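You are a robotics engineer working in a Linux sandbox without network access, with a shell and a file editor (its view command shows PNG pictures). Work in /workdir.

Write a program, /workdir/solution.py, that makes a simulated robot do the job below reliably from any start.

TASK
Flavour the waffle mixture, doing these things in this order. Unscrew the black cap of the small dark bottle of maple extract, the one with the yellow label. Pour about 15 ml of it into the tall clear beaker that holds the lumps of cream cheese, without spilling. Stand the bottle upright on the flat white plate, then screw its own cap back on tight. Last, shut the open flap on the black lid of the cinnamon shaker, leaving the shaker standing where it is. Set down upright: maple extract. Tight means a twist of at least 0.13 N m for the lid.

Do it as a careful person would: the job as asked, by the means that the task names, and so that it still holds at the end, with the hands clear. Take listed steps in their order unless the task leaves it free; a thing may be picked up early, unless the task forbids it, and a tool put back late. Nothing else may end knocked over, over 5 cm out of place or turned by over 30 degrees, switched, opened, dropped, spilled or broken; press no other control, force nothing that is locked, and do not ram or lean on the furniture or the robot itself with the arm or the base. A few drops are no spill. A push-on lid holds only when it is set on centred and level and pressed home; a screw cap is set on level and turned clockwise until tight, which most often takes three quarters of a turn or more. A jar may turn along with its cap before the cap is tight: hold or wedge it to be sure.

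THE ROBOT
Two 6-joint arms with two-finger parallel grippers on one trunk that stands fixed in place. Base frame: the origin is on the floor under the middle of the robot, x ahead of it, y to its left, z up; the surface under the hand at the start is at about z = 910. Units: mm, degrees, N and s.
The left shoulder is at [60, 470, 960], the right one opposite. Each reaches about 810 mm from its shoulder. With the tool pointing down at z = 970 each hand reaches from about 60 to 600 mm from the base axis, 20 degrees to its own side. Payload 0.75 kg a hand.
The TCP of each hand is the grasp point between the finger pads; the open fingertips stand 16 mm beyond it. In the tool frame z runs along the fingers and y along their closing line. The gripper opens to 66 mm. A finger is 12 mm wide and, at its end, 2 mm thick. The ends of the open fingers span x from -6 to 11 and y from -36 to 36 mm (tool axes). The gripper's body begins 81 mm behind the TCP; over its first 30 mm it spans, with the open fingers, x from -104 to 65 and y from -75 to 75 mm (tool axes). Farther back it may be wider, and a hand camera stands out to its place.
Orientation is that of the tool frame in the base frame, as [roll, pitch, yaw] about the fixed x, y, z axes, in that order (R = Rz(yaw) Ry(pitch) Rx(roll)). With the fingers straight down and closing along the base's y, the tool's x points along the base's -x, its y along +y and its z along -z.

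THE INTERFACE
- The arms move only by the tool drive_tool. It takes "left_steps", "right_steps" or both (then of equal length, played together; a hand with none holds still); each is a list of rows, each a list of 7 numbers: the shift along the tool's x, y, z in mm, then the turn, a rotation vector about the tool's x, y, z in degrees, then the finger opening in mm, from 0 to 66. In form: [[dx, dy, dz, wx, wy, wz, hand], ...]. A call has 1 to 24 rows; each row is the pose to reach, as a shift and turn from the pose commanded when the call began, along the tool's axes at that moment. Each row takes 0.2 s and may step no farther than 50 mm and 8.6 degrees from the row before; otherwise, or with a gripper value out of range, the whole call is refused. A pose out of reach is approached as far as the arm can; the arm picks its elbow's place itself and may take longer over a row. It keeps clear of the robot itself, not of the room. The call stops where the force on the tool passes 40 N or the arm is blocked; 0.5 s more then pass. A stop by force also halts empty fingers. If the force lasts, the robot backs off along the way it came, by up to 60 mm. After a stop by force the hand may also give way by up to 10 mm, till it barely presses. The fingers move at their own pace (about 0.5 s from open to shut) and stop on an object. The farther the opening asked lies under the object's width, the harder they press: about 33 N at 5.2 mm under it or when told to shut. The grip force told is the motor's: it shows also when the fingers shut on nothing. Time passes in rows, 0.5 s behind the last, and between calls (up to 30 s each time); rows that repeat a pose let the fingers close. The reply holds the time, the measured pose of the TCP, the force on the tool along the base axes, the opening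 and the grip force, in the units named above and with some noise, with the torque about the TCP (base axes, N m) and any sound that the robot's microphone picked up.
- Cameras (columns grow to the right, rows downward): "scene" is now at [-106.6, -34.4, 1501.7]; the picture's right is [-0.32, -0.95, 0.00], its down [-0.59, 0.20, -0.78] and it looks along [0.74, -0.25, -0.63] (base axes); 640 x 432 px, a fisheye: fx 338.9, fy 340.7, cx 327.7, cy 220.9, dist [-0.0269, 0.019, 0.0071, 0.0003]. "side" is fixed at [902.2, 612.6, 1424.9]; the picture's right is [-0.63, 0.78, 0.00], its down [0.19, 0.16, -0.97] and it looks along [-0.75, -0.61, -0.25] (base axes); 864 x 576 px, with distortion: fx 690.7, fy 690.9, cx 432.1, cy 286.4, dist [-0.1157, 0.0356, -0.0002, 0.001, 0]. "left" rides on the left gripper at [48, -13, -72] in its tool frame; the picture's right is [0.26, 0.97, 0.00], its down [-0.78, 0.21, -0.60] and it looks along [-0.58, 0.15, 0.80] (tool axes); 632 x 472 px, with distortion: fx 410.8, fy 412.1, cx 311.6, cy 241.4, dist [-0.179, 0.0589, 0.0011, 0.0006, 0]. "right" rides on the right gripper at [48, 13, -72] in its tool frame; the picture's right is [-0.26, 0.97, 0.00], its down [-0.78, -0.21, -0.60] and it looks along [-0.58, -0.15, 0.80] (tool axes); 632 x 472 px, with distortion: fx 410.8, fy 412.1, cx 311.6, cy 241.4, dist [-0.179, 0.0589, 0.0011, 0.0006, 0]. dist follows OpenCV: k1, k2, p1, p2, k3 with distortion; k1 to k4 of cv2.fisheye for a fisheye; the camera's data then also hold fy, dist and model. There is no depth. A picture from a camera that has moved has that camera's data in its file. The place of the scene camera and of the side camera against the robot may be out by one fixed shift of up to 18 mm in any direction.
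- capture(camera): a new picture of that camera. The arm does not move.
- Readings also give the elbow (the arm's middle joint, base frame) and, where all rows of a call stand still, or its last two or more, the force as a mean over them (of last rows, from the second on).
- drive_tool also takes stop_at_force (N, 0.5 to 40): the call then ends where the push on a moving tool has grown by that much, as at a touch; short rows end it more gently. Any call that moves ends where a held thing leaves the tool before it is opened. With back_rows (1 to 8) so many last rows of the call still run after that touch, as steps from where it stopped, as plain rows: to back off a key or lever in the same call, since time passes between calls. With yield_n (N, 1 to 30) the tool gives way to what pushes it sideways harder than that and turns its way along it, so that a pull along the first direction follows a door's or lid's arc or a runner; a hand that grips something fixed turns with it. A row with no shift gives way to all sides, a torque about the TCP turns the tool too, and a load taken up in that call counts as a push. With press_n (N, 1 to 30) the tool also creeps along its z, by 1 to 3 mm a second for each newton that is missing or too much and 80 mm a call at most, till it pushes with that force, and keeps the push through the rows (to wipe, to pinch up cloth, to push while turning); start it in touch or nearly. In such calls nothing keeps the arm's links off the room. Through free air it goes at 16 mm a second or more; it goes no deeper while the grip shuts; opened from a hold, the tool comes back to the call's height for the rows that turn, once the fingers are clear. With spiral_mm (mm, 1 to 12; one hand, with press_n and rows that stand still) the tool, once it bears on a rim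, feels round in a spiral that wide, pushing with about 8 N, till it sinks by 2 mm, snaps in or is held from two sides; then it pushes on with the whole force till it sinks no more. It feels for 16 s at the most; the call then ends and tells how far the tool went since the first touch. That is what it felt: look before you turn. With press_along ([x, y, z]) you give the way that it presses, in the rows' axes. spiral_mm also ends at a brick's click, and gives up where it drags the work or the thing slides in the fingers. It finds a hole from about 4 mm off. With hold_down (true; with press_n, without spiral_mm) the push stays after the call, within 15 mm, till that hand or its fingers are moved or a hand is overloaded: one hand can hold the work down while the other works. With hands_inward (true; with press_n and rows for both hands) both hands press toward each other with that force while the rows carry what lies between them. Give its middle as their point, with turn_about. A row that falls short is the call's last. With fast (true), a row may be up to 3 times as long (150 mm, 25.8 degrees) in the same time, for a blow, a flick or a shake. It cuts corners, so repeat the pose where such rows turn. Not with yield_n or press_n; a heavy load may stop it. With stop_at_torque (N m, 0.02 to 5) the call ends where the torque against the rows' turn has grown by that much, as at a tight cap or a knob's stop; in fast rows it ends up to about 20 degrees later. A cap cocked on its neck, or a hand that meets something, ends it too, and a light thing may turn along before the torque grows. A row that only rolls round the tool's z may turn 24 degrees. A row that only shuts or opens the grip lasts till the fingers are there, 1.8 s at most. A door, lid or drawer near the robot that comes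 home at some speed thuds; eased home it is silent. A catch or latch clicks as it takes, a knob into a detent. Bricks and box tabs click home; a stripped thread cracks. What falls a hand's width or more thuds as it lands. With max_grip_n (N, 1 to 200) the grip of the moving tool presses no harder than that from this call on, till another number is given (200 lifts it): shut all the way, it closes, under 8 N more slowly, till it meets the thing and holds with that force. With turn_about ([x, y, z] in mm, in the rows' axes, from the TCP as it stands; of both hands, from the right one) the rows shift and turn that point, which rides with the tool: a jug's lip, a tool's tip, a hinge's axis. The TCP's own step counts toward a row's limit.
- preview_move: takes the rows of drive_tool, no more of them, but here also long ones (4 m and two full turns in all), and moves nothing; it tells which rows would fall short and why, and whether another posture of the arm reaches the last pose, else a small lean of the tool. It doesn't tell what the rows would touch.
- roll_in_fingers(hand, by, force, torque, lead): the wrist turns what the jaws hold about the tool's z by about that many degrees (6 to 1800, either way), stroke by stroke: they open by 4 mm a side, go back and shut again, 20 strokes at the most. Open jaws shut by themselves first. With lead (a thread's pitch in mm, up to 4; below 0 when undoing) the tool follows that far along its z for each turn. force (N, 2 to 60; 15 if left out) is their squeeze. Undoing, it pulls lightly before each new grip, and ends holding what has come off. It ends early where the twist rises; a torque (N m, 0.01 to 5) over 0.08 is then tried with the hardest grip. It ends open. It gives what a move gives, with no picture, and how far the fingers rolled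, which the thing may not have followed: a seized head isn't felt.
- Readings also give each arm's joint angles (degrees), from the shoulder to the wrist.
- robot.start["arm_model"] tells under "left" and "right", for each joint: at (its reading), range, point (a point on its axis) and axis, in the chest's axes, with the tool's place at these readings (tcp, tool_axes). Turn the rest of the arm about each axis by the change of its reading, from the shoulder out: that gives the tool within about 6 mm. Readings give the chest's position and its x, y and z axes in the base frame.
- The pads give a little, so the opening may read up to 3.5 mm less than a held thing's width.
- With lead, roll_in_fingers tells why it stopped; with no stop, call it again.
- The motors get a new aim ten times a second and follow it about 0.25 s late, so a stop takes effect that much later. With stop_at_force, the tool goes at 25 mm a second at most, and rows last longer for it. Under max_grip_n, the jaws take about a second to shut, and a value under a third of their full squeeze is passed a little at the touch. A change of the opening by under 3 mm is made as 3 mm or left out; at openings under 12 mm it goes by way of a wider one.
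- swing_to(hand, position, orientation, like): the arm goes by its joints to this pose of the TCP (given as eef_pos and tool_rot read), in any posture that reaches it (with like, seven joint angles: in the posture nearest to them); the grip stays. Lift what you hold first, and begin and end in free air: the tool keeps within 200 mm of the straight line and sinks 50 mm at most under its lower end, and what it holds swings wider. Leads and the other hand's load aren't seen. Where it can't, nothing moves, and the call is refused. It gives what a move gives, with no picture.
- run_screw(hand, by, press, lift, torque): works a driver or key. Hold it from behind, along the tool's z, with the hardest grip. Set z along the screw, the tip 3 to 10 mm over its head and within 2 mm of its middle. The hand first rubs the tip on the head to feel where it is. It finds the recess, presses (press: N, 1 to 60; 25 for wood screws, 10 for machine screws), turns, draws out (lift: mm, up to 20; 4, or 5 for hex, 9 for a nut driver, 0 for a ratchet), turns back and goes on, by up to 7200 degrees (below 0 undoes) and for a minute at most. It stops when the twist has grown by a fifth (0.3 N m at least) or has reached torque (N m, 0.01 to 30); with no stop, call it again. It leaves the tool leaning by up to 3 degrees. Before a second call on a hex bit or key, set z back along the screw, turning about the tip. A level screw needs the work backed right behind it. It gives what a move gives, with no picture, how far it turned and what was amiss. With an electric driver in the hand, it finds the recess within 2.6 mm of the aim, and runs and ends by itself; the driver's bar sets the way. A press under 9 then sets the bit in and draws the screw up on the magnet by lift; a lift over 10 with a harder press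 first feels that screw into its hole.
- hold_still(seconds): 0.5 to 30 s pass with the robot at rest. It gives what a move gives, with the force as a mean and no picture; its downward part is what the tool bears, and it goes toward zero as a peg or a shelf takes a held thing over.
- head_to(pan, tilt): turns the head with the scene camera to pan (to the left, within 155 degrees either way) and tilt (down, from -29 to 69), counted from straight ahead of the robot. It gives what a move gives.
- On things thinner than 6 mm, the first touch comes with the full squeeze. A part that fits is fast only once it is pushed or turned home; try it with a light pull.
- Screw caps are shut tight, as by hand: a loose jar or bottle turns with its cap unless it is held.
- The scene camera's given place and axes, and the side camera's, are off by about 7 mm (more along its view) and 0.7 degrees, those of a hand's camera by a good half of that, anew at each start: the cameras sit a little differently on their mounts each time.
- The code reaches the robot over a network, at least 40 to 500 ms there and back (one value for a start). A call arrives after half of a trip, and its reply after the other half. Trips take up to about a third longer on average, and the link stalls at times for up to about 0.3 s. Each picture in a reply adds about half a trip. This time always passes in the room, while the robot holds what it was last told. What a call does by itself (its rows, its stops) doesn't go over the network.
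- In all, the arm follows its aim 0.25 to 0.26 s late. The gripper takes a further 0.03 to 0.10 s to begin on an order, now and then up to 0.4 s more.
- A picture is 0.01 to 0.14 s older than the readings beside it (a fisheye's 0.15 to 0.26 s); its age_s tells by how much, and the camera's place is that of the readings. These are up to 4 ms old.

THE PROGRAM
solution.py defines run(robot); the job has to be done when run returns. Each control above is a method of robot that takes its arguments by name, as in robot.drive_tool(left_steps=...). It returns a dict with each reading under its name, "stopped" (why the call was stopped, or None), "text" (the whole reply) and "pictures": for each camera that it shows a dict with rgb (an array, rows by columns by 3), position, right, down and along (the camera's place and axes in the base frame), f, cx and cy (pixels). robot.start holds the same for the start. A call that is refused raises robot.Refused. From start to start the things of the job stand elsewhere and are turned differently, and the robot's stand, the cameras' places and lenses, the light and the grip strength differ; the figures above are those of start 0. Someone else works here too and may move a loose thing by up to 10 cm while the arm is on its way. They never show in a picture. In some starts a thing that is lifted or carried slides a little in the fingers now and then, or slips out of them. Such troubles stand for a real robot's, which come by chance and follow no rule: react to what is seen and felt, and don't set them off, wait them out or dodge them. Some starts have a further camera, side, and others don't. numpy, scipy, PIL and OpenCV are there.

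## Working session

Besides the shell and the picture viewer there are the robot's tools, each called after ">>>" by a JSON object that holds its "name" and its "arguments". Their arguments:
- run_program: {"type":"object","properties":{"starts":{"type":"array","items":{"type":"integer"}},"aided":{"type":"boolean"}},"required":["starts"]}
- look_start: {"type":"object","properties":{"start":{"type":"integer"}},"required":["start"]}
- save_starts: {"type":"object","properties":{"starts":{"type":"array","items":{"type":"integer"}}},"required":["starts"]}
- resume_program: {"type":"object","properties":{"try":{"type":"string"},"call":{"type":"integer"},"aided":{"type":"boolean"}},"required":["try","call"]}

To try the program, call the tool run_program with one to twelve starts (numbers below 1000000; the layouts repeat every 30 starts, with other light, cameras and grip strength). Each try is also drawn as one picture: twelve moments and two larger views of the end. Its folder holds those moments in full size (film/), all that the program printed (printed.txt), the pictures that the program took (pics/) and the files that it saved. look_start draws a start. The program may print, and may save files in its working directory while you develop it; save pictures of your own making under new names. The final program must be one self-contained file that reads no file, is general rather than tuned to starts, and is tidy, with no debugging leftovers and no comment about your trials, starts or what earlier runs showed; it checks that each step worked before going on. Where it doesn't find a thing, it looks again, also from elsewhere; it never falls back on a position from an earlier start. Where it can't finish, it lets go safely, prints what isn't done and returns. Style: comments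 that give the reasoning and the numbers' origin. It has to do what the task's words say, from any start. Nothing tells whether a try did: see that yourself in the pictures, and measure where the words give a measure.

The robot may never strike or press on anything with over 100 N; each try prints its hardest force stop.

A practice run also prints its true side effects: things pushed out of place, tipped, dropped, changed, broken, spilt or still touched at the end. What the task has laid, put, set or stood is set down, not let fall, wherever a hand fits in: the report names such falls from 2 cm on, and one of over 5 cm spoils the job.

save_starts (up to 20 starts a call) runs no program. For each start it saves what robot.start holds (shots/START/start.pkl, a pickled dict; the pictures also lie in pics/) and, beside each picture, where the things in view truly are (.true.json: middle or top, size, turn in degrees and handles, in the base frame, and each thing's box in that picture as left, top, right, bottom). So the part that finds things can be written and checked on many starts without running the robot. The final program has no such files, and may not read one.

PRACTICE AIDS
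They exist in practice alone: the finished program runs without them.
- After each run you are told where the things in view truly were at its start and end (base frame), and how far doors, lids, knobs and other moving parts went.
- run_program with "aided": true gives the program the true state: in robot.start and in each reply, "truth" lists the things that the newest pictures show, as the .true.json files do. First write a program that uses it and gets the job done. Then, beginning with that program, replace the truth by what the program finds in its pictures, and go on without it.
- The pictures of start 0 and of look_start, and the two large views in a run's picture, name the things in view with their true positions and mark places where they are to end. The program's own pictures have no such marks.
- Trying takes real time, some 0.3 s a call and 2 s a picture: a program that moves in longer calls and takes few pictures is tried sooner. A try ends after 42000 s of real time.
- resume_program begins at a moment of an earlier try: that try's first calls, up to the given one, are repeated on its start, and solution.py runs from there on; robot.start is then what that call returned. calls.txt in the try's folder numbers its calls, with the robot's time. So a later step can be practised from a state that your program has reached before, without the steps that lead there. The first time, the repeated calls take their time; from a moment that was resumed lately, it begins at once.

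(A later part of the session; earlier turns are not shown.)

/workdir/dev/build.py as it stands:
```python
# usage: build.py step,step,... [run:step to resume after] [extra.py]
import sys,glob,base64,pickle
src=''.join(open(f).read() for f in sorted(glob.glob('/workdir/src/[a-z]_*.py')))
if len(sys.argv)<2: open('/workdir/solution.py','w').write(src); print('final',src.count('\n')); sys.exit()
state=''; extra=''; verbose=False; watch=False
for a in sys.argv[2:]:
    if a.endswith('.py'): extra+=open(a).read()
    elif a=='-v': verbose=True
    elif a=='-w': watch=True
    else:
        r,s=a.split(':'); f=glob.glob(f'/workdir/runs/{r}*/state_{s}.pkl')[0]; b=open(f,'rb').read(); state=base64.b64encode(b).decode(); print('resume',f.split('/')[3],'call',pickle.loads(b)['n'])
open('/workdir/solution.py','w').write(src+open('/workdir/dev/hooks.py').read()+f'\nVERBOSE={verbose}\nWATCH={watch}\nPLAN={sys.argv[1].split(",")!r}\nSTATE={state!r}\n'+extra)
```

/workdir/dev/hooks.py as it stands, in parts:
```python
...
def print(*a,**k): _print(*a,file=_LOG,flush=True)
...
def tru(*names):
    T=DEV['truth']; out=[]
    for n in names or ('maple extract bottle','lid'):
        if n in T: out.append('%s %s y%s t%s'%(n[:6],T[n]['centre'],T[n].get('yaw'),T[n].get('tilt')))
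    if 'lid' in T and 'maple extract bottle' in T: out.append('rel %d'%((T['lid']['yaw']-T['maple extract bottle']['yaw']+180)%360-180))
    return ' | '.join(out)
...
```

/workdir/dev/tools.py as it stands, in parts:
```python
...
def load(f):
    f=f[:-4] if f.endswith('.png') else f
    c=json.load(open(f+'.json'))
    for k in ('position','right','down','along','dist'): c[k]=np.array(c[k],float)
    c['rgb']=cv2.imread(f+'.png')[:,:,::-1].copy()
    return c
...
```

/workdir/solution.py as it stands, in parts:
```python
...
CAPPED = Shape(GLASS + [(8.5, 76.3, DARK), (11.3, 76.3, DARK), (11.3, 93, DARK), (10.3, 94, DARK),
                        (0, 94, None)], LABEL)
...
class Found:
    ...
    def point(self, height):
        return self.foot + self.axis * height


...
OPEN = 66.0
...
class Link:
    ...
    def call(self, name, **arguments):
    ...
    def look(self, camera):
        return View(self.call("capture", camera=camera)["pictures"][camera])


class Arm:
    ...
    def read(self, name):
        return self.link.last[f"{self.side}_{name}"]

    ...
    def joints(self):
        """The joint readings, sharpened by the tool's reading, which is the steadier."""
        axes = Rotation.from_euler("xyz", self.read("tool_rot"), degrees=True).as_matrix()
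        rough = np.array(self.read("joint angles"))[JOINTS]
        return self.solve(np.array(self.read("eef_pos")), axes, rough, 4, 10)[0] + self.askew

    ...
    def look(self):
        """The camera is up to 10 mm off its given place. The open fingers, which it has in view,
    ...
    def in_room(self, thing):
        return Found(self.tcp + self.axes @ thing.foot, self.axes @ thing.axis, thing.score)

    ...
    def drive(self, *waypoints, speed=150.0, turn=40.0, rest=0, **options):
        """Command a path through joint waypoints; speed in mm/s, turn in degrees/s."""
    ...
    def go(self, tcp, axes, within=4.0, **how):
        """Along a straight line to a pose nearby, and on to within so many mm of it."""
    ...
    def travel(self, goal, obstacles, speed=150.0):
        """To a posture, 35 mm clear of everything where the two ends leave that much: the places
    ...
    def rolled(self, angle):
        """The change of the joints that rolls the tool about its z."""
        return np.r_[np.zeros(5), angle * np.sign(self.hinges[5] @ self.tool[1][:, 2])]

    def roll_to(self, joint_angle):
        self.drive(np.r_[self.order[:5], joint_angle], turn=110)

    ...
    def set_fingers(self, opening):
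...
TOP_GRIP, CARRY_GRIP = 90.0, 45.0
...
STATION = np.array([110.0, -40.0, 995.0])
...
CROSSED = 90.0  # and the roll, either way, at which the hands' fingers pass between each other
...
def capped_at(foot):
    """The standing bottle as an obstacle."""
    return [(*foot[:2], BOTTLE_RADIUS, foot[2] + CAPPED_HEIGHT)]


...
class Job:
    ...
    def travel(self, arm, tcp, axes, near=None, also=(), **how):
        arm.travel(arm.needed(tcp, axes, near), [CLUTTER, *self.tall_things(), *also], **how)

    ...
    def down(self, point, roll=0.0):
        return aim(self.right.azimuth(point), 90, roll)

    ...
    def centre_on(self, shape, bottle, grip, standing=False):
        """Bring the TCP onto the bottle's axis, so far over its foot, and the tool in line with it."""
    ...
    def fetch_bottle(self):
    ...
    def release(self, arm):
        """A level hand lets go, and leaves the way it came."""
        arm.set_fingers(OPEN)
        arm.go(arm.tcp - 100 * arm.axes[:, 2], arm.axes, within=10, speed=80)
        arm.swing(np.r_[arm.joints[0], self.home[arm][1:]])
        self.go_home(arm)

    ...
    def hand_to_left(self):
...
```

View /workdir/runs/100_start209/film.png

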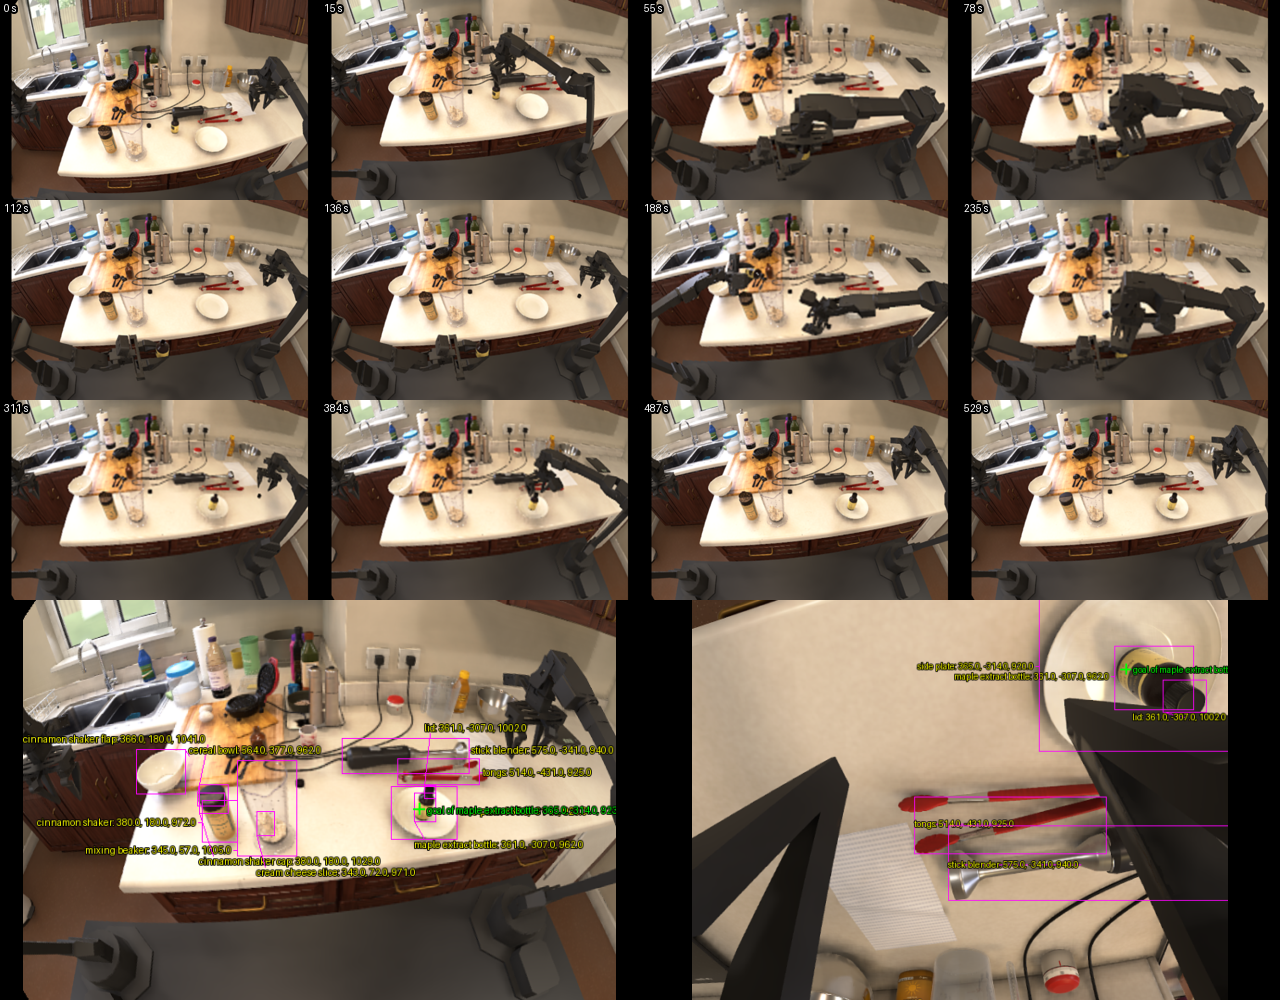

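```bash
cd /workdir; echo ----; cat dev/rel.py; echo ----; cat dev/strokes.py; echo ---; cat dev/pourpics.py
```

```text
----
import sys,pickle,glob,numpy as np
for spec in sys.argv[1:]:
    r,a,b=spec.split(':'); A=r.split('s'); run=glob.glob(f'/workdir/runs/{int(A[0]):03d}_start'+A[1])[0]
    C,F=pickle.load(open(run+'/log.pkl','rb'))
    print(r,' '.join('%d:%.1f/%.1f(%.1f)'%(n,c['right_eef_pos'][2]-c['left_eef_pos'][2],c['left_eef_pos'][2]-1000,c['right_finger_gap']) for n,_,c in C if int(a)<=n<=int(b)))
----
import re,sys,glob
for f in sorted(glob.glob('/workdir/runs/%03d_*/log.txt'%int(sys.argv[1]))):
    t=open(f).read(); out=[]
    for l in t.split('\n'):
        if m:=re.match(r'      P (\S+)',l): P=m[1]
        elif m:=re.match(r'   bear \d+ \S+ F .* T (\S+) \[.*q6 (\S+)',l):
            if 'left' not in out and len(sys.argv)>2: out.append('%s/%s'%(P.split('.')[0],m[1][1:]) if m[2]!=q else '.')
            q=m[2]
        elif 'STOP' in l: out.append('X')
        elif 'fingers 0' in l and 'right' in l: q=re.findall(r'(-?[\d.]+) *\] lead',l)[0]; q='%.0f'%float(q); el=l.split('q [')[1].split()[2]
        elif 'fingers 0' in l and "'left') LID" in t[:t.index(l)]: out.append('left')
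        elif 'before nip' in l: out.append('nip@'+l.split()[-1])
        elif '== stroke' in l: out.append('[%s %s el%s rel %s]%s'%(*l.split()[2:4],el,l.split()[-1],'\n   ' if len(sys.argv)>2 else ''))
    print(f[-20:-8],' '.join(out),re.findall(r'hardest at (\d+)',t)[-1:])
---
"""pictures of the pour of a run: (views, beaker, tilts)"""
exec(open('/workdir/dev/fake.py').read())
import re
def pour_views(spec):
    a=spec.split('s'); run=_g.glob(f'/workdir/runs/{int(a[0]):03d}_start'+a[1])[0]
    txt=open(run+'/log.txt').read()
    bands=[int(n) for n in re.findall(r'band (\d+) ',txt)]
    tilts=[float(t) for t in re.findall(r'tip \d+ t \S+ tilt (\S+)',txt)]
    C,F=pickle.load(open(run+'/log.pkl','rb'))
    f0=[f for f in F if f[1]=='BEAKER' and f[0][0]<bands[0]][-1]
    beaker=Found(f0[3],f0[4],f0[5])
    vs=[v for l,v,fs in looks(spec,'right') if l['n']==f0[0][0] or l['n'] in bands]
    return vs,beaker,tilts
if __name__=='__main__':
    ims=[]; N=int(sys.argv[2]) if len(sys.argv)>2 else 8
    for spec in sys.argv[1].split(','):
        vs,b,tilts=pour_views(spec); v0=vs[0]
        m=v0.project(b.foot+UP*20); 
        wall=np.array([ring(34,h,range(-65,66,5)) for h in (10,34)]); wall=b.foot+wall@v0.frame(b.foot,b.axis)
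        sel=[0]+list(range(len(vs)))[-(N-1):]
        for k in sel:
            im,o,s=crop(vs[k].camera['rgb'],m,125,400,95)
            if k==0: draw(im,v0.project(wall).reshape(-1,2)-o,(0,255,0),s)
            ims.append(label(im,f'{spec} {tilts[k-1] if k else ""}'))
    montage(ims,4,'/workdir/m1.png')
```

```bash
cd /workdir; ls runs/100_start209; ls runs/100_start209/pics | wc -l; cat dev/hooks.py | cut -c1-260
```

```text
calls.txt
film
film.png
pics
printed.txt
solution.py
142

# ======== development harness
FINAL=run
import pickle, base64, time as _time, traceback
np.set_printoptions(precision=1,suppress=True,linewidth=200)
_LOG=open('log.txt','w'); _print=print
def print(*a,**k): _print(*a,file=_LOG,flush=True)
DEV=dict(n=0,truth={},pic=None)
_call=Link.call
def _c(self,name,**kw):
    r=_call(self,name,**kw); DEV['n']+=1
    if 'clock' in r: DEV['t']=r['clock']
    for t in r.get('truth',[]) or []: DEV['truth'][t['name']]=t
    if r.get('stopped'): print('   STOP',DEV['n'],r['stopped'])
    for l in r['text'].split('\n'):
        if (name!='capture' or 'heard' in l) and not l.startswith(('left_','right_','clock','chest','head ','stops so far','stopped in')) and l.strip() and 'joints allow' not in l: print('    >',DEV['n'],l[:200])
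    if name=='capture': DEV['pic']=(DEV['n'],kw['camera'])
    if 'clock' in r: CALLS.append((DEV['n'],name,{k:v for k,v in r.items() if k not in('pictures','text','truth')}))
    return r
CALLS=[]
Link.call=_c
SHAPES={id(v):k for k,v in list(globals().items()) if isinstance(v,Shape)}
FINDS=[]
_find=View.find
def _f(self,shape,centre,reach,*a,**k):
    f=_find(self,shape,centre,reach,*a,**k)
    FINDS.append((DEV['pic'],SHAPES.get(id(shape)),np.array(centre),f.foot,f.axis,f.score))
    if DEV['pic'][1]!='scene' or VERBOSE: print('   find',DEV['pic'],SHAPES.get(id(shape)),'%.2f'%f.score,f.foot,'d',f.foot-centre,'lean',f.axis[:2]*57.3)
    return f
View.find=_f
_al=Arm.look
def _al2(self):
    v=_al(self); LOOKS.append(dict(n=DEV['n'],side=self.side,pos=np.array(v.camera['position']),eye=v.eye,vaxes=v.axes,tcp=self.tcp,axes=self.axes,gap=self.gap,truth=dict(DEV['truth']))); return v
LOOKS=[]
Arm.look=_al2
def tru(*names):
    T=DEV['truth']; out=[]
    for n in names or ('maple extract bottle','lid'):
        if n in T: out.append('%s %s y%s t%s'%(n[:6],T[n]['centre'],T[n].get('yaw'),T[n].get('tilt')))
    if 'lid' in T and 'maple extract bottle' in T: out.append('rel %d'%((T['lid']['yaw']-T['maple extract bottle']['yaw']+180)%360-180))
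    return ' | '.join(out)
def show(a,tag=''): print('  ',tag,DEV['n'],a.side,a.tcp,'q',a.joints,'lead',a.order-a.joints,'gap',a.gap,'F',a.read('force'),'T',a.read('wrist_torque')[2])
_sf=Arm.set_fingers
def _s(self,o): _sf(self,o); show(self,'fingers %d'%o)
Arm.set_fingers=_s
_bd=Arm.bear_down
def _b(self,f,roll=0.):
    r=_bd(self,f,roll)
    if WATCH: self.link.look('scene')
    print('   bear',DEV['n'],f,'F',self.read('force'),'T',self.read('wrist_torque')[2],self.tcp,'q6 %.0f'%self.joints[5],'lean',self.axes[:2,2]*57.3,tru('maple extract bottle') if WATCH else ''); return r
Arm.bear_down=_b
_lo=Arm.lower
def _l(self,*a,**k):
    t=self.tcp
    if WATCH: self.link.look('scene'); print('      before',tru())
    r=_lo(self,*a,**k)
    if WATCH: self.link.look('scene')
    print('   lower',DEV['n'],r,t,'by',self.tcp-t,tru() if WATCH else ''); return r
Arm.lower=_l
def freeze(job):
    def enc(v):
        if isinstance(v,Arm): return ('@arm',v.side)
        if isinstance(v,Found): return ('@found',v.foot,v.axis,v.score)
        if isinstance(v,dict): return {enc(k):enc(x) for k,x in v.items()}
        return v
    return dict(job={k:enc(v) for k,v in job.__dict__.items() if k not in('link','left','right')},
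        arms={a.side:{k:enc(v) for k,v in a.__dict__.items() if k!='link'} for a in (job.left,job.right)},last={k:v for k,v in job.link.last.items() if k not in('pictures','truth')},n=DEV['n'])
def thaw(robot,st):
    job=Job.__new__(Job); job.link=Link(robot)
    if 'clock' not in robot.start: job.link.last=st['last']
    def dec(v):
        if isinstance(v,tuple) and len(v) and isinstance(v[0],str) and v[0]=='@arm': return getattr(job,v[1])
        if isinstance(v,tuple) and len(v) and isinstance(v[0],str) and v[0]=='@found': return Found(*v[1:])
        if isinstance(v,dict): return {dec(k):dec(x) for k,x in v.items()}
        return v
    for s,d in st['arms'].items():
        a=Arm.__new__(Arm); a.__dict__.update({k:dec(v) for k,v in d.items()}); a.link=job.link; setattr(job,s,a)
    job.__dict__.update({k:dec(v) for k,v in st['job'].items()}); DEV['n']=st['n']
    return job
def run(robot):
    job=thaw(robot,pickle.loads(base64.b64decode(STATE))) if STATE else Job(robot)
    try:
        for name in PLAN:
            t=_time.time()
            (getattr(job,name) if hasattr(job,name) else lambda: globals()[name](job))()
            print('==',name,'call',DEV['n'],'t',DEV.get('t'),'real %d'%(_time.time()-t),tru())
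            pickle.dump(freeze(job),open('state_%s.pkl'%name,'wb'))
    except Exception:
        print("FAIL",name,[(f.name,f.lineno) for f in traceback.extract_tb(__import__("sys").exc_info()[2])][1:],traceback.format_exc().split("\n")[-2]); _print(traceback.format_exc()[-80:]); show(job.left); show(job.right)
        for c in ('scene','left','right'): job.link.look(c)
    pickle.dump((CALLS,FINDS),open('log.pkl','wb')); pickle.dump(LOOKS,open('looks.pkl','wb'))
```

```bash
cd /workdir; grep -l '== stroke' runs/*/log.txt | sed 's/runs\///; s/_.*//' | uniq | tr '\n' ' '; echo; for n in $(grep -l '== stroke' runs/*/log.txt | sed 's/runs\///; s/_.*//' | uniq | tail -3); do echo run $n; python3 dev/strokes.py $((10#$n)) | cut -c1-260; done; grep -l -i 'stroke\|torque' dev/x*.py
```

```text
073 074 075 081 093 094 
run 081
/081_start31  []
/081_start38  []
/081_start45  []
/081_start52 [12.0 False el112. rel 124] nip@108 X [27.0 True el113.1 rel 108] nip@108 X [27.0 True el113. rel 107] left ['40']
/081_start56 [12.0 False el93.5 rel 109] nip@96 X [27.0 True el93.7 rel 94] nip@94 X [27.0 True el92.6 rel 93] left ['40']
/081_start58 [12.0 False el97.4 rel -60] nip@-73 X [27.0 True el97.1 rel -79] nip@-79 X [27.0 True el97.6 rel -80] left ['40']
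run 093
093_start188 [12.0 False el85. rel 64] nip@64 X [27.0 True el85.1 rel 62] nip@62 X [27.0 True el84.1 rel 61] left ['40']
run 094
/094_start31 [12.0 False el88.6 rel 77] nip@62 X [27.0 True el89.3 rel 59] nip@58 [27.0 True el89.4 rel 59] left X ['40']
/094_start32 [12.0 False el105.7 rel 77] nip@70 [27.0 True el105.9 rel 69] nip@68 [27.0 True el105.3 rel 67] left []
/094_start39 [12.0 False el106.8 rel 83] X X nip@71 X [27.0 True el106.4 rel 64] nip@65 X [27.0 True el107.2 rel 65] left ['41']
/094_start41 [12.0 False el55.5 rel 77] nip@69 [22.5 True el56.1 rel 68] nip@67 X [22.1 True el54.7 rel 68] left ['40']
/094_start53 [12.0 False el112.6 rel 62] nip@55 X [27.0 True el112.2 rel 54] nip@52 X [27.0 True el111.6 rel 51] left ['40']
/094_start57 [12.0 False el101.6 rel 80] nip@65 X [27.0 True el101.7 rel 65] nip@65 [27.0 True el101.9 rel 65] left ['40']
dev/x10.py
dev/x14.py
```

```bash
cd /workdir; cat dev/x10.py | cut -c1-300; echo -----; cat dev/x14.py | cut -c1-300; echo ----; grep -l -i 'rel ' runs/0[0-4]*/log.txt runs/0[0-4]*/printed.txt 2>/dev/null | head -40; grep -n -i 'stop_at_torque\|roll_in_fingers' dev/*.py | cut -c1-200 | head -20
```

```text
def more(job):
    a=job.right
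    for arm in (job.left,job.right): arm.order=arm.joints; arm.load=[]; arm.opening=OPEN
    job.stood=at_height(a.tcp,918)
    job.link.look('scene'); print('at start',tru())
    for k,(force,step,end) in enumerate(((12,40,WOUND),(PRESS,40,WOUND),(PRESS,10,-105))):
        a.roll_to(UNWOUND)
        job.stood=job.centre_on(CAPPED,Found(job.stood,UP,1.0),98,standing=True).foot
        a.set_fingers(0); resting=a.order
        for _ in range(4): a.bear_down(force)
        while a.order[5]<end-1:
            a.bear_down(force,min(step,end-a.order[5])); job.link.look('scene'); print('        ',tru())
        a.drive(np.r_[resting[:5],a.joints[5]],speed=40); a.set_fingers(OPEN)
        job.link.look('scene'); print('after stroke',tru())
-----

_ss=Job.screw_stroke
def _ss2(self,f,prove):
    r=_ss(self,f,prove); self.link.look('right'); print('== stroke %.1f'%f,r,tru(),tru('side plate')); return r
Job.screw_stroke=_ss2
_pu3=Arm.push
def _pu4(self,more,roll=0.,**k):
    if k: self.link.look('right'); print('   before nip',tru())
    r=_pu3(self,more,roll,**k); print('      P %.1f'%self.pressing()); return r
Arm.push=_pu4
----
runs/022_start8/log.txt
runs/023_start11/log.txt
runs/023_start8/log.txt
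runs/024_start8/log.txt
runs/025_start8/log.txt
runs/026_start0/log.txt
runs/027_start0/log.txt
runs/028_start0/log.txt
runs/029_start0/log.txt
runs/030_start0/log.txt
runs/030_start1/log.txt
runs/030_start3/log.txt
runs/030_start4/log.txt
runs/030_start6/log.txt
runs/031_start1/log.txt
runs/031_start9/log.txt
runs/032_start1/log.txt
runs/032_start16/log.txt
runs/032_start9/log.txt
runs/033_start5/log.txt
runs/036_start2/log.txt
runs/036_start3/log.txt
runs/037_start2/log.txt
runs/037_start6/log.txt
runs/038_start6/log.txt
runs/039_start10/log.txt
runs/039_start11/log.txt
runs/039_start12/log.txt
runs/039_start7/log.txt
runs/040_start12/log.txt
runs/042_start12/log.txt
runs/042_start7/log.txt
runs/043_start0/log.txt
runs/043_start1/log.txt
runs/043_start13/log.txt
runs/043_start14/log.txt
runs/043_start15/log.txt
runs/043_start17/log.txt
runs/043_start18/log.txt
runs/043_start19/log.txt
```

```bash
cd /workdir; cat > dev/x19.py <<'EOF'

def measure(job):
    job.link.look('scene'); print('end state',tru())
    job.stood=None
    job.fetch_bottle(); job.hand_to_left()
    a=job.right; bottle=a.in_room(job.hanging)
    a.set_fingers(OPEN)
    if abs(a.joints[5])<CROSSED/2:
        job.release(a); job.travel(a,bottle.point(TOP_GRIP+65),job.down(STATION,CROSSED),also=capped_at(bottle.foot))
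    a.go(bottle.point(TOP_GRIP+8),a.axes,speed=80)
    a.roll_to(-150)
    job.centre_on(CAPPED,bottle,TOP_GRIP+4)
    def step(tag,look):
        a.drive(a.order+a.rolled(3),turn=15,rest=1); T=[a.read('wrist_torque')[2]]
        for _ in range(3): job.link.call('hold_still',seconds=0.5); T.append(a.read('wrist_torque')[2])
        if look: job.link.look('right')
        print('   M',tag,'q6 %.1f'%a.joints[5],'T %.3f'%np.mean(T),T,tru().split('|')[-1] if look else ''); return np.mean(T)
    for _ in range(6): step('free',False)
    a.set_fingers(0); job.link.look('right'); print('   M gripped',tru())
    for _ in range(14):
        if step('held',True)>0.4: break
EOF
python3 dev/build.py open_bottle,pour,stand_on_plate,cap_bottle,measure dev/x4.py dev/x19.py; python3 -m py_compile solution.py && echo ok
```

```text
ok
```

>>> {"name": "run_program", "arguments": {"starts": [209,204,211,214], "aided": true}}

```text
start 209: the program ran to its end; ended at 750 s after 545 calls; force stops 1, the hardest at 40 N; side effects: extract is still touched; extract/cap is still touched; picture: runs/101_start209/film.png
truly, at the start (base frame, mm): maple extract bottle middle [464.0, -146.0, 955.0], turned -146.0 degrees; mixing beaker middle [345.0, 57.0, 1005.0], turned -170.0 degrees; side plate middle [365.0, -314.0, 920.0], turned 179.0 degrees; cinnamon shaker flap middle [379.0, 180.0, 1055.0], turned to 88.0 degrees (shut 0.0, open 110.0); tongs middle [514.0, -431.0, 925.0], turned -90.0 degrees; cinnamon shaker cap middle [380.0, 180.0, 1029.0], turned -90.0 degrees; cereal bowl middle [564.0, 377.0, 962.0], turned -90.0 degrees; cinnamon shaker middle [380.0, 180.0, 972.0], turned -90.0 degrees; lid middle [464.0, -146.0, 995.0], turned -146.0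 degrees; stick blender middle [575.0, -341.0, 940.0], turned -90.0 degrees; blender button middle [575.0, -232.0, 969.0], slid to -0.0 (shut 0.0, open 3.0); cream cheese slice middle [343.0, 72.0, 971.0]
truly, at the end (base frame, mm): maple extract bottle middle [104.0, -35.0, 1043.0], turned -39.0 degrees; mixing beaker middle [345.0, 57.0, 1005.0], turned -170.0 degrees; side plate middle [365.0, -314.0, 920.0], turned 179.0 degrees; cinnamon shaker flap middle [379.0, 180.0, 1055.0], turned to 88.0 degrees (shut 0.0, open 110.0); lid middle [104.0, -35.0, 1083.0], turned -9.0 degrees; cream cheese slice middle [343.0, 72.0, 971.0]; cream cheese lump middle [349.0, 58.0, 939.0]; cinnamon shaker cap middle [380.0, 180.0, 1029.0], turned -90.0 degrees; cinnamon shaker middle [380.0, 180.0, 972.0], turned -90.0 degrees; sweetener bottle cap middle [518.0, -15.0, 917.0], turned -90.0 degrees
truly, parts that move: cinnamon shaker flap turns from 0 (shut) to 110 (open) degrees: 88 at the start, 88 to 88 on the way, 88 at the end; blender button slides from 0 (shut) to 3 (open) mm: -0 at the start, -0 to -0 on the way, -0 at the end; left gadget drawer slides from 0 (shut) to 360 (open) mm: 0 at the start, 0 to 0 on the way, 0 at the end; cutlery drawer slides from 0 (shut) to 360 (open) mm: 0 at the start, 0 to 0 on the way, 0 at the end; right gadget drawer slides from 0 (shut) to 360 (open) mm: 0 at the start, 0 to 0 on the way, 0 at the end

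start 204: the program ran to its end; ended at 785 s after 489 calls; force stops 1, the hardest at 40 N; side effects: extract is still touched; extract/cap is still touched; picture: runs/101_start204/film.png
truly, at the start (base frame, mm): maple extract bottle middle [479.0, -46.0, 955.0], turned -179.0 degrees; mixing beaker middle [529.0, 135.0, 1005.0], turned -67.0 degrees; side plate middle [552.0, -226.0, 920.0], turned 43.0 degrees; cinnamon shaker flap middle [579.0, 280.0, 1055.0], turned to 88.0 degrees (shut 0.0, open 110.0); cinnamon shaker cap middle [580.0, 280.0, 1029.0], turned -90.0 degrees; cinnamon shaker middle [580.0, 280.0, 972.0], turned -90.0 degrees; cream cheese slice middle [515.0, 130.0, 971.0]
truly, at the end (base frame, mm): maple extract bottle middle [96.0, -34.0, 1037.0], turned 175.0 degrees; mixing beaker middle [529.0, 135.0, 1005.0], turned -67.0 degrees; side plate middle [552.0, -226.0, 920.0], turned 42.0 degrees; cinnamon shaker flap middle [579.0, 280.0, 1055.0], turned to 88.0 degrees (shut 0.0, open 110.0); lid middle [94.0, -32.0, 1077.0], turned -125.0 degrees
truly, parts that move: cinnamon shaker flap turns from 0 (shut) to 110 (open) degrees: 88 at the start, 88 to 88 on the way, 88 at the end; blender button slides from 0 (shut) to 3 (open) mm: -0 at the start, -0 to -0 on the way, -0 at the end; left gadget drawer slides from 0 (shut) to 360 (open) mm: 0 at the start, 0 to 0 on the way, 0 at the end; cutlery drawer slides from 0 (shut) to 360 (open) mm: 0 at the start, 0 to 0 on the way, 0 at the end; right gadget drawer slides from 0 (shut) to 360 (open) mm: 0 at the start, 0 to 0 on the way, 0 at the end

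start 211: the program ran to its end; ended at 626 s after 515 calls; force stops 0; side effects: extract is still touched; extract/cap is still touched; picture: runs/101_start211/film.png
truly, at the start (base frame, mm): maple extract bottle middle [551.0, -137.0, 955.0], turned 64.0 degrees; mixing beaker middle [419.0, -100.0, 1005.0], turned 9.0 degrees; side plate middle [445.0, -391.0, 920.0], turned 161.0 degrees; cinnamon shaker flap middle [479.0, 80.0, 1055.0], turned to 88.0 degrees (shut 0.0, open 110.0); tongs middle [614.0, -531.0, 925.0], turned -90.0 degrees; cream cheese slice middle [421.0, -115.0, 971.0]; blender button middle [675.0, -332.0, 969.0], slid to -0.0 (shut 0.0, open 3.0); stick blender middle [675.0, -441.0, 940.0], turned -90.0 degrees; cream cheese lump middle [415.0, -101.0, 939.0]; lid middle [551.0, -137.0, 995.0], turned 64.0 degrees
truly, at the end (base frame, mm): maple extract bottle middle [104.0, -34.0, 1036.0], turned 140.0 degrees; mixing beaker middle [419.0, -100.0, 1005.0], turned 9.0 degrees; side plate middle [445.0, -391.0, 920.0], turned 160.0 degrees; cinnamon shaker flap middle [479.0, 80.0, 1055.0], turned to 88.0 degrees (shut 0.0, open 110.0); lid middle [104.0, -34.0, 1076.0], turned -159.0 degrees; cream cheese lump middle [415.0, -101.0, 939.0]; cream cheese slice middle [421.0, -115.0, 971.0]; cinnamon shaker middle [480.0, 80.0, 972.0], turned -90.0 degrees; cinnamon shaker cap middle [480.0, 80.0, 1029.0], turned -90.0 degrees
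truly, parts that move: cinnamon shaker flap turns from 0 (shut) to 110 (open) degrees: 88 at the start, 88 to 88 on the way, 88 at the end; blender button slides from 0 (shut) to 3 (open) mm: -0 at the start, -0 to -0 on the way, -0 at the end; left gadget drawer slides from 0 (shut) to 360 (open) mm: 0 at the start, 0 to 0 on the way, 0 at the end; right gadget drawer slides from 0 (shut) to 360 (open) mm: 0 at the start, 0 to 0 on the way, 0 at the end; cutlery drawer slides from 0 (shut) to 360 (open) mm: 0 at the start, 0 to 0 on the way, 0 at the end

start 214: the program ran to its end; ended at 219 s after 177 calls; force stops 1, the hardest at 40 N; side effects: extract is still touched; picture: runs/101_start214/film.png
truly, at the start (base frame, mm): maple extract bottle middle [296.0, -269.0, 955.0], turned 83.0 degrees; mixing beaker middle [340.0, -63.0, 1005.0], turned -180.0 degrees; side plate middle [345.0, -424.0, 920.0], turned -66.0 degrees; cinnamon shaker flap middle [379.0, 130.0, 1055.0], turned to 88.0 degrees (shut 0.0, open 110.0); lid middle [296.0, -269.0, 995.0], turned 83.0 degrees; tongs middle [514.0, -481.0, 925.0], turned -90.0 degrees; cereal bowl middle [564.0, 327.0, 962.0], turned -90.0 degrees; cinnamon shaker cap middle [380.0, 130.0, 1029.0], turned -90.0 degrees; stick blender middle [575.0, -391.0, 940.0], turned -90.0 degrees; blender button middle [575.0, -282.0, 969.0], slid to -0.0 (shut 0.0, open 3.0); cinnamon shaker middle [380.0, 130.0, 972.0], turned -90.0 degrees; left gadget drawer middle [447.0, -343.0, 758.0], slid to 0.0 (shut 0.0, open 360.0)
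truly, at the end (base frame, mm): maple extract bottle middle [115.0, -41.0, 1058.0], turned 39.0 degrees; mixing beaker middle [340.0, -63.0, 1005.0], turned -180.0 degrees; side plate middle [345.0, -424.0, 920.0], turned -66.0 degrees; cinnamon shaker flap middle [379.0, 130.0, 1055.0], turned to 88.0 degrees (shut 0.0, open 110.0); cream cheese slice middle [340.0, -49.0, 971.0]; cream cheese lump middle [344.0, -63.0, 939.0]; cinnamon shaker middle [380.0, 130.0, 972.0], turned -90.0 degrees; cinnamon shaker cap middle [380.0, 130.0, 1029.0], turned -90.0 degrees; cutlery drawer middle [446.0, 115.0, 758.0], slid to 0.0 (shut 0.0, open 360.0); sweetener bottle cap middle [518.0, -65.0, 917.0], turned -90.0 degrees
truly, parts that move: cinnamon shaker flap turns from 0 (shut) to 110 (open) degrees: 88 at the start, 88 to 88 on the way, 88 at the end; blender button slides from 0 (shut) to 3 (open) mm: -0 at the start, -0 to -0 on the way, -0 at the end; left gadget drawer slides from 0 (shut) to 360 (open) mm: 0 at the start, 0 to 0 on the way, 0 at the end; cutlery drawer slides from 0 (shut) to 360 (open) mm: 0 at the start, 0 to 0 on the way, 0 at the end; right gadget drawer slides from 0 (shut) to 360 (open) mm: 0 at the start, 0 to 0 on the way, 0 at the end
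as stopped on its way")
<run_path>.Trouble: the left arm was stopped on its way
```

```bash
cd /workdir; for s in 209 204 211; do echo "== $s"; grep -E 'end state|   M ' runs/101_start$s/log.txt | cut -c1-170; done
```

```text
== 209
end state maple  [361.0, -303.0, 962.0] y-2.0 t0 | lid [361.0, -303.0, 1002.0] y31.0 t0 | rel 33
   M free q6 -146.9 T 0.043 [0.03, 0.07, 0.03, 0.04] 
   M free q6 -143.8 T 0.028 [0.01, 0.04, 0.05, 0.01] 
   M free q6 -140.8 T 0.050 [0.05, 0.08, 0.04, 0.03] 
   M free q6 -137.8 T 0.018 [0.0, 0.03, 0.04, 0.0] 
   M free q6 -134.8 T 0.043 [0.05, 0.02, 0.05, 0.05] 
   M free q6 -131.8 T 0.030 [0.0, 0.04, 0.06, 0.02] 
   M gripped maple  [105.0, -35.0, 1043.0] y-38.0 t0 | lid [104.0, -35.0, 1083.0] y-5.0 t0 | rel 33
   M held q6 -129.7 T 0.258 [0.28, 0.3, 0.2, 0.25]  rel 31
   M held q6 -127.7 T 0.515 [0.5, 0.56, 0.51, 0.49]  rel 30
== 204
end state maple  [526.0, -238.0, 962.0] y-151.0 t0 | lid [526.0, -238.0, 1002.0] y-83.0 t0 | rel 68
   M free q6 -146.8 T 0.030 [0.02, 0.04, 0.02, 0.04] 
   M free q6 -143.7 T 0.035 [0.01, 0.04, 0.05, 0.04] 
   M free q6 -140.8 T 0.033 [0.03, 0.03, 0.04, 0.03] 
   M free q6 -137.8 T 0.040 [0.01, 0.04, 0.08, 0.03] 
   M free q6 -134.9 T 0.052 [0.03, 0.08, 0.06, 0.04] 
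   M free q6 -131.9 T 0.048 [0.02, 0.03, 0.06, 0.08] 
   M gripped maple  [97.0, -35.0, 1037.0] y178.0 t4 | lid [95.0, -33.0, 1077.0] y-115.0 t4 | rel 67
   M held q6 -129.7 T 0.300 [0.34, 0.28, 0.29, 0.29]  rel 66
   M held q6 -126.9 T 0.295 [0.33, 0.3, 0.28, 0.27]  rel 63
   M held q6 -123.5 T 0.340 [0.37, 0.33, 0.33, 0.33]  rel 61
   M held q6 -121.1 T 0.462 [0.47, 0.46, 0.46, 0.46]  rel 60
== 211
end state maple  [449.0, -386.0, 962.0] y153.0 t0 | lid [449.0, -386.0, 1002.0] y-138.0 t0 | rel 69
   M free q6 -147.6 T 0.028 [0.03, 0.03, 0.03, 0.02] 
   M free q6 -144.7 T 0.050 [0.07, 0.05, 0.03, 0.05] 
   M free q6 -141.8 T 0.040 [0.03, 0.04, 0.02, 0.07] 
   M free q6 -138.8 T 0.030 [0.03, 0.06, 0.03, 0.0] 
   M free q6 -135.9 T 0.075 [0.09, 0.07, 0.09, 0.05] 
   M free q6 -132.7 T 0.060 [0.07, 0.08, 0.06, 0.03] 
   M gripped maple  [105.0, -36.0, 1037.0] y145.0 t1 | lid [105.0, -35.0, 1077.0] y-146.0 t1 | rel 69
   M held q6 -130.8 T 0.320 [0.34, 0.32, 0.32, 0.3]  rel 67
   M held q6 -127.8 T 0.302 [0.32, 0.3, 0.29, 0.3]  rel 64
   M held q6 -124.8 T 0.358 [0.36, 0.39, 0.35, 0.33]  rel 61
   M held q6 -122.2 T 0.378 [0.4, 0.43, 0.34, 0.34]  rel 61
   M held q6 -118.6 T 0.343 [0.39, 0.34, 0.32, 0.32]  rel 61
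   M held q6 -116.0 T 0.407 [0.43, 0.43, 0.39, 0.38]  rel 61
```

```bash
cd /workdir; tail -32 runs/101_start214/log.txt | cut -c1-330; tail -12 runs/101_start214/calls.txt
```

```text
      band 127 [0. 0. 0. 0.] mean 0.0 seen 1.00
   tip 128 t 164.0 tilt 67.4 real 10 maple  [392.0, -27.0, 1153.0] y61.0 t71 | rel 24
      band 129 [0. 0. 0. 0.] mean 0.0 seen 1.00
   tip 130 t 165.4 tilt 70.0 real 9 maple  [391.0, -27.0, 1153.0] y63.0 t73 | rel 22
      band 131 [0. 0. 0. 0.] mean 0.0 seen 1.00
   tip 132 t 166.8 tilt 72.6 real 9 maple  [391.0, -27.0, 1153.0] y67.0 t76 | rel 18
      band 133 [0. 0. 0. 0.] mean 0.0 seen 1.00
   tip 134 t 168.2 tilt 75.3 real 11 maple  [390.0, -27.0, 1153.0] y71.0 t79 | rel 14
      band 135 [0. 0. 0. 0.] mean 0.0 seen 1.00
   tip 136 t 169.6 tilt 78.0 real 14 maple  [390.0, -26.0, 1153.0] y78.0 t81 | rel 7
      band 137 [0. 0. 0. 0.] mean 0.0 seen 1.00
   tip 138 t 171.0 tilt 80.5 real 19 maple  [389.0, -26.0, 1152.0] y87.0 t84 | rel -2
      band 139 [0.  0.  0.  1.5] mean 1.0 seen 1.00
   tip 140 t 172.3 tilt 82.1 real 36 maple  [388.0, -26.0, 1152.0] y95.0 t85 | rel -10
      band 141 [0.  0.  0.  1.8] mean 1.1 seen 1.00
   tip 142 t 173.7 tilt 84.1 real 40 maple  [389.0, -25.0, 1152.0] y109.0 t87 | rel -24
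      band 143 [0.  2.2 4.5 6.4] mean 4.3 seen 1.00
   tip 144 t 175.1 tilt 84.9 real 41 maple  [389.0, -25.0, 1152.0] y115.0 t88 | rel -30
      band 145 [3.2 5.5 6.5 7.5] mean 6.0 seen 1.00
   tip 146 t 176.5 tilt 87.3 real 41 maple  [388.0, -25.0, 1151.0] y133.0 t90 | rel -48
      band 150 [7.  7.8 8.  8.5] mean 8.2 seen 1.00
== pour call 150 t 181.1 real 490 maple  [405.0, -24.0, 1190.0] y66.0 t36 | lid [395.0, -659.0, 919.0] y85.0 t0 | rel 19
   find (161, 'right') UNCAPPED 0.45 [115.  -37.6 986.6] d [0.7 0.2 0.4] lean [-1.1  1.4]
   find (166, 'right') UNCAPPED 0.49 [115.  -37.2 985.3] d [-0.   0.4 -1.3] lean [-1.1  1.2]
   centred UNCAPPED calls 6 moved [-1.5  3.5 -5.4] miss [0.4 0.3 1. ] lean [-0.9  0.4] sc 0.49
   fingers 0 169 right [ 112.5  -36.  1030.5] q [ 83.7  16.6  73.4  -1.3  91.6 -90. ] lead [-0.4 -2.1 -0.1  0.8  0.2 -0.6] gap 38.8 F [1.1, 10.4, -0.8] T -0.04
   fingers 66 171 left [ 111.2  -38.2 1022.7] q [ 84.   13.1 128.6  -0.7 -57.2   0. ] lead [ 0.  -0.5 -0.3  0.1 -0.4 -0. ] gap 66.0 F [-0.7, 1.2, 2.8] T 0.0
   STOP 174 stopped (left hand): the force on the tool passed its limit at 40 N (the readings are from after the stop) (hand on the other arm); the commanded pose is now the measured one
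    > 174 stopped (left hand): the force on the tool passed its limit at 40 N (the readings are from after the stop) (hand on the other arm); the commanded pose is now the measured one
FAIL stand_on_plate [('stand_on_plate', 1553), ('_hb2', 1987), ('hand_back', 1507), ('release', 1285), ('swing', 703)] <run_path>.Trouble: the left arm was stopped on its way
    174 left [ 109.9   43.9 1017.1] q [ 83.6  -9.7 120.5  -1.4  24.5   0.1] lead [0. 0. 0. 0. 0. 0.] gap 66.0 F [0.7, 0.2, 5.7] T 0.0
    174 right [ 116.6  -46.9 1057. ] q [ 83.   13.1  73.4  -1.4  93.1 -91. ] lead [ 0.2  1.4 -0.1  1.  -1.3  0.4] gap 38.8 F [-0.7, -4.9, 0.7] T 0.01
166 205.4 s capture
167 207.2 s drive_tool
168 208.6 s drive_tool
169 209.9 s drive_tool
170 211.3 s drive_tool
171 212.7 s drive_tool
172 214.8 s drive_tool
173 215.6 s drive_tool
174 218.3 s swing_to
175 218.4 s capture
176 218.5 s capture
177 218.6 s capture
```

View /workdir/runs/101_start214/film.png

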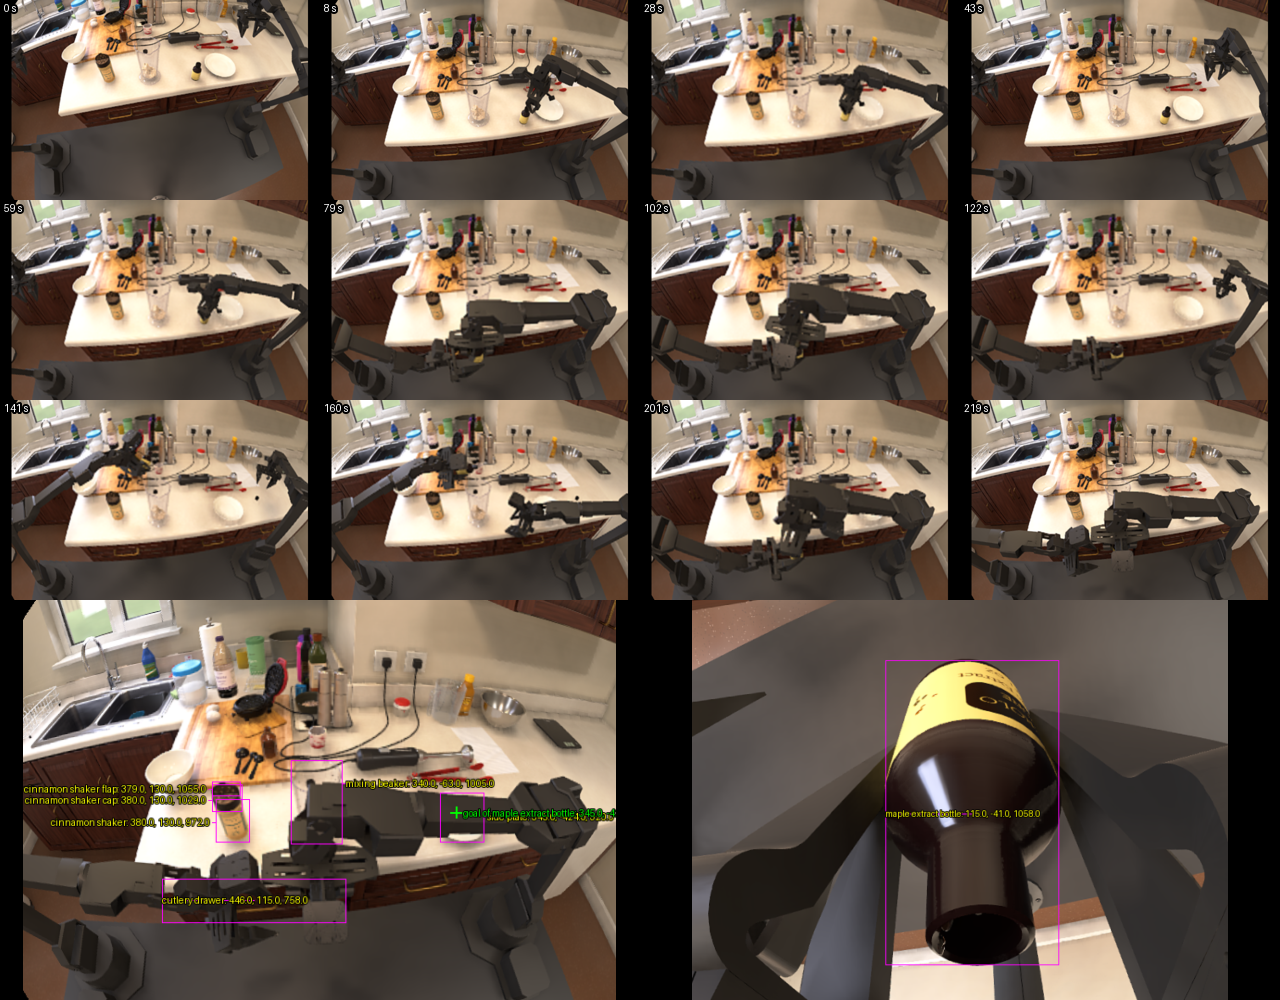

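```bash
cd /workdir; cat dev/fake.py | cut -c1-250; cat > /tmp/a1.py <<'EOF'
import pickle,numpy as np
np.set_printoptions(precision=1,suppress=True,linewidth=200)
C,F=pickle.load(open('/workdir/runs/101_start214/log.pkl','rb'))
for n,name,c in C:
    if 166<=n<=174: print(n,name,'L',c['left_eef_pos'],c['left_joint angles'],'R',c['right_eef_pos'],c['right_joint angles'])
EOF
python3 /tmp/a1.py
```

```text
import sys,pickle; sys.path.insert(0,'/workdir/dev')
from tools import *
import glob as _g
def source(): return ''.join(open(f).read() for f in sorted(_g.glob('/workdir/src/[a-z]_*.py')))
exec(source())
np.set_printoptions(precision=1,suppress=True,linewidth=200)
class Fake:
    def __init__(s,n): s.start=pickle.load(open(f'/workdir/shots/{n}/start.pkl','rb'))
def shots(run,side):
    """(call number, View, tcp, axes, gap) of each hand picture that a find used"""
    run=_g.glob(f'/workdir/runs/{run}*')[0]; C,F=pickle.load(open(run+'/log.pkl','rb'))
    for f in pics(run,side):
        c=load(f); p0,R0=handpose(c,side)
        def pose(r): return np.array(r[side+'_eef_pos']),Rotation.from_euler('xyz',r[side+'_tool_rot'],degrees=True).as_matrix(),r[side+'_finger_gap']
        ns=sorted({x[0][0] for x in F if x[0][1]==side})
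        cand=[(n,pose([r for m,_,r in C if m<n][-1])) for n in ns if any(m<n for m,_,_ in C)]
        n,(p,R,g)=min(cand,key=lambda x:norm(x[1][0]-p0)+100*norm(x[1][1]-R0))
        if norm(p-p0)<5: yield n,View(c),p,R,g,f

def looks(spec,side=None):
    """(record, View, finds) of each hand look of a run, as the program had it"""
    a=spec.split('s'); run=_g.glob(f'/workdir/runs/{int(a[0]):03d}_start'+(a[1] if len(a)>1 else '*'))[0]
    C,F=pickle.load(open(run+'/log.pkl','rb')); L=pickle.load(open(run+'/looks.pkl','rb'))
    for sd in [side] if side else ['right','left']:
        fs=pics(run,sd); k=0
        for l in [l for l in L if l['side']==sd]:
            while norm(np.array(json.load(open(fs[k][:-4]+'.json'))['position'])-l['pos'])>.11: k+=1
            v=View(load(fs[k])); k+=1; v.eye,v.axes=l['eye'],l['vaxes']; v.hide_fingers(l['tcp'],l['axes'],l['gap'])
            yield l,v,[f for f in F if f[0][0]==l['n']]
167 drive_tool L [111.4, -37.9, 1022.8] [84.0, 13.0, 0.0, 128.6, -0.7, -57.2, 0.0] R [108.6, -29.9, 1082.0] [83.7, 18.4, 0.0, 60.9, -0.1, 101.6, -90.5]
168 drive_tool L [111.4, -37.9, 1022.7] [84.0, 13.1, 0.0, 128.6, -0.7, -57.2, 0.0] R [107.9, -31.1, 1030.8] [83.6, 16.8, 0.0, 73.1, 0.3, 90.7, -90.0]
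169 drive_tool L [111.2, -38.2, 1022.8] [84.0, 13.1, 0.0, 128.6, -0.7, -57.2, 0.0] R [107.8, -30.7, 1030.4] [83.6, 16.7, 0.0, 73.3, 0.2, 90.3, -90.0]
170 drive_tool L [111.2, -38.2, 1022.8] [84.0, 13.1, 0.0, 128.6, -0.7, -57.2, 0.0] R [107.8, -31.4, 1030.6] [83.6, 16.7, 0.0, 73.4, 0.2, 90.5, -90.0]
171 drive_tool L [111.2, -38.2, 1022.7] [84.0, 13.1, 0.0, 128.6, -0.7, -57.2, 0.0] R [107.8, -31.5, 1030.8] [83.6, 16.6, 0.0, 73.4, 0.2, 90.5, -90.0]
172 drive_tool L [103.3, 61.2, 1024.5] [83.4, 0.4, 0.0, 149.3, -1.2, -66.5, 0.4] R [107.8, -31.9, 1031.0] [83.6, 16.6, 0.0, 73.4, 0.2, 90.5, -90.0]
173 drive_tool L [102.1, 62.1, 1018.9] [83.7, 1.5, 0.0, 149.7, -0.8, -67.9, 0.3] R [107.8, -32.0, 1031.1] [83.6, 16.6, 0.0, 73.4, 0.2, 90.5, -90.0]
174 swing_to L [109.9, 43.9, 1017.1] [83.6, -9.7, 0.0, 120.5, -1.3, 24.5, 0.0] R [111.9, -41.6, 1057.0] [83.1, 13.1, 0.0, 73.5, 0.0, 91.7, -90.9]
```

```bash
cd /workdir; grep -h 'other arm' runs/*/log.txt | sort | cut -c1-60 | uniq | wc -l; grep -l 'other arm' runs/*/log.txt | tr '\n' ' '; echo; ls runs/101_start214/pics | tail -8; ls runs/101_start214/film
```

```text
5
runs/034_start5/log.txt runs/089_start39/log.txt runs/101_start214/log.txt 
189_right.json
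189_right.png
199_scene.json
199_scene.png
200_left.json
200_left.png
201_right.json
201_right.png
00_0s.png
01_8s.png
02_28s.png
03_43s.png
04_59s.png
05_79s.png
06_102s.png
07_122s.png
08_141s.png
09_160s.png
10_201s.png
11_219s.png
```

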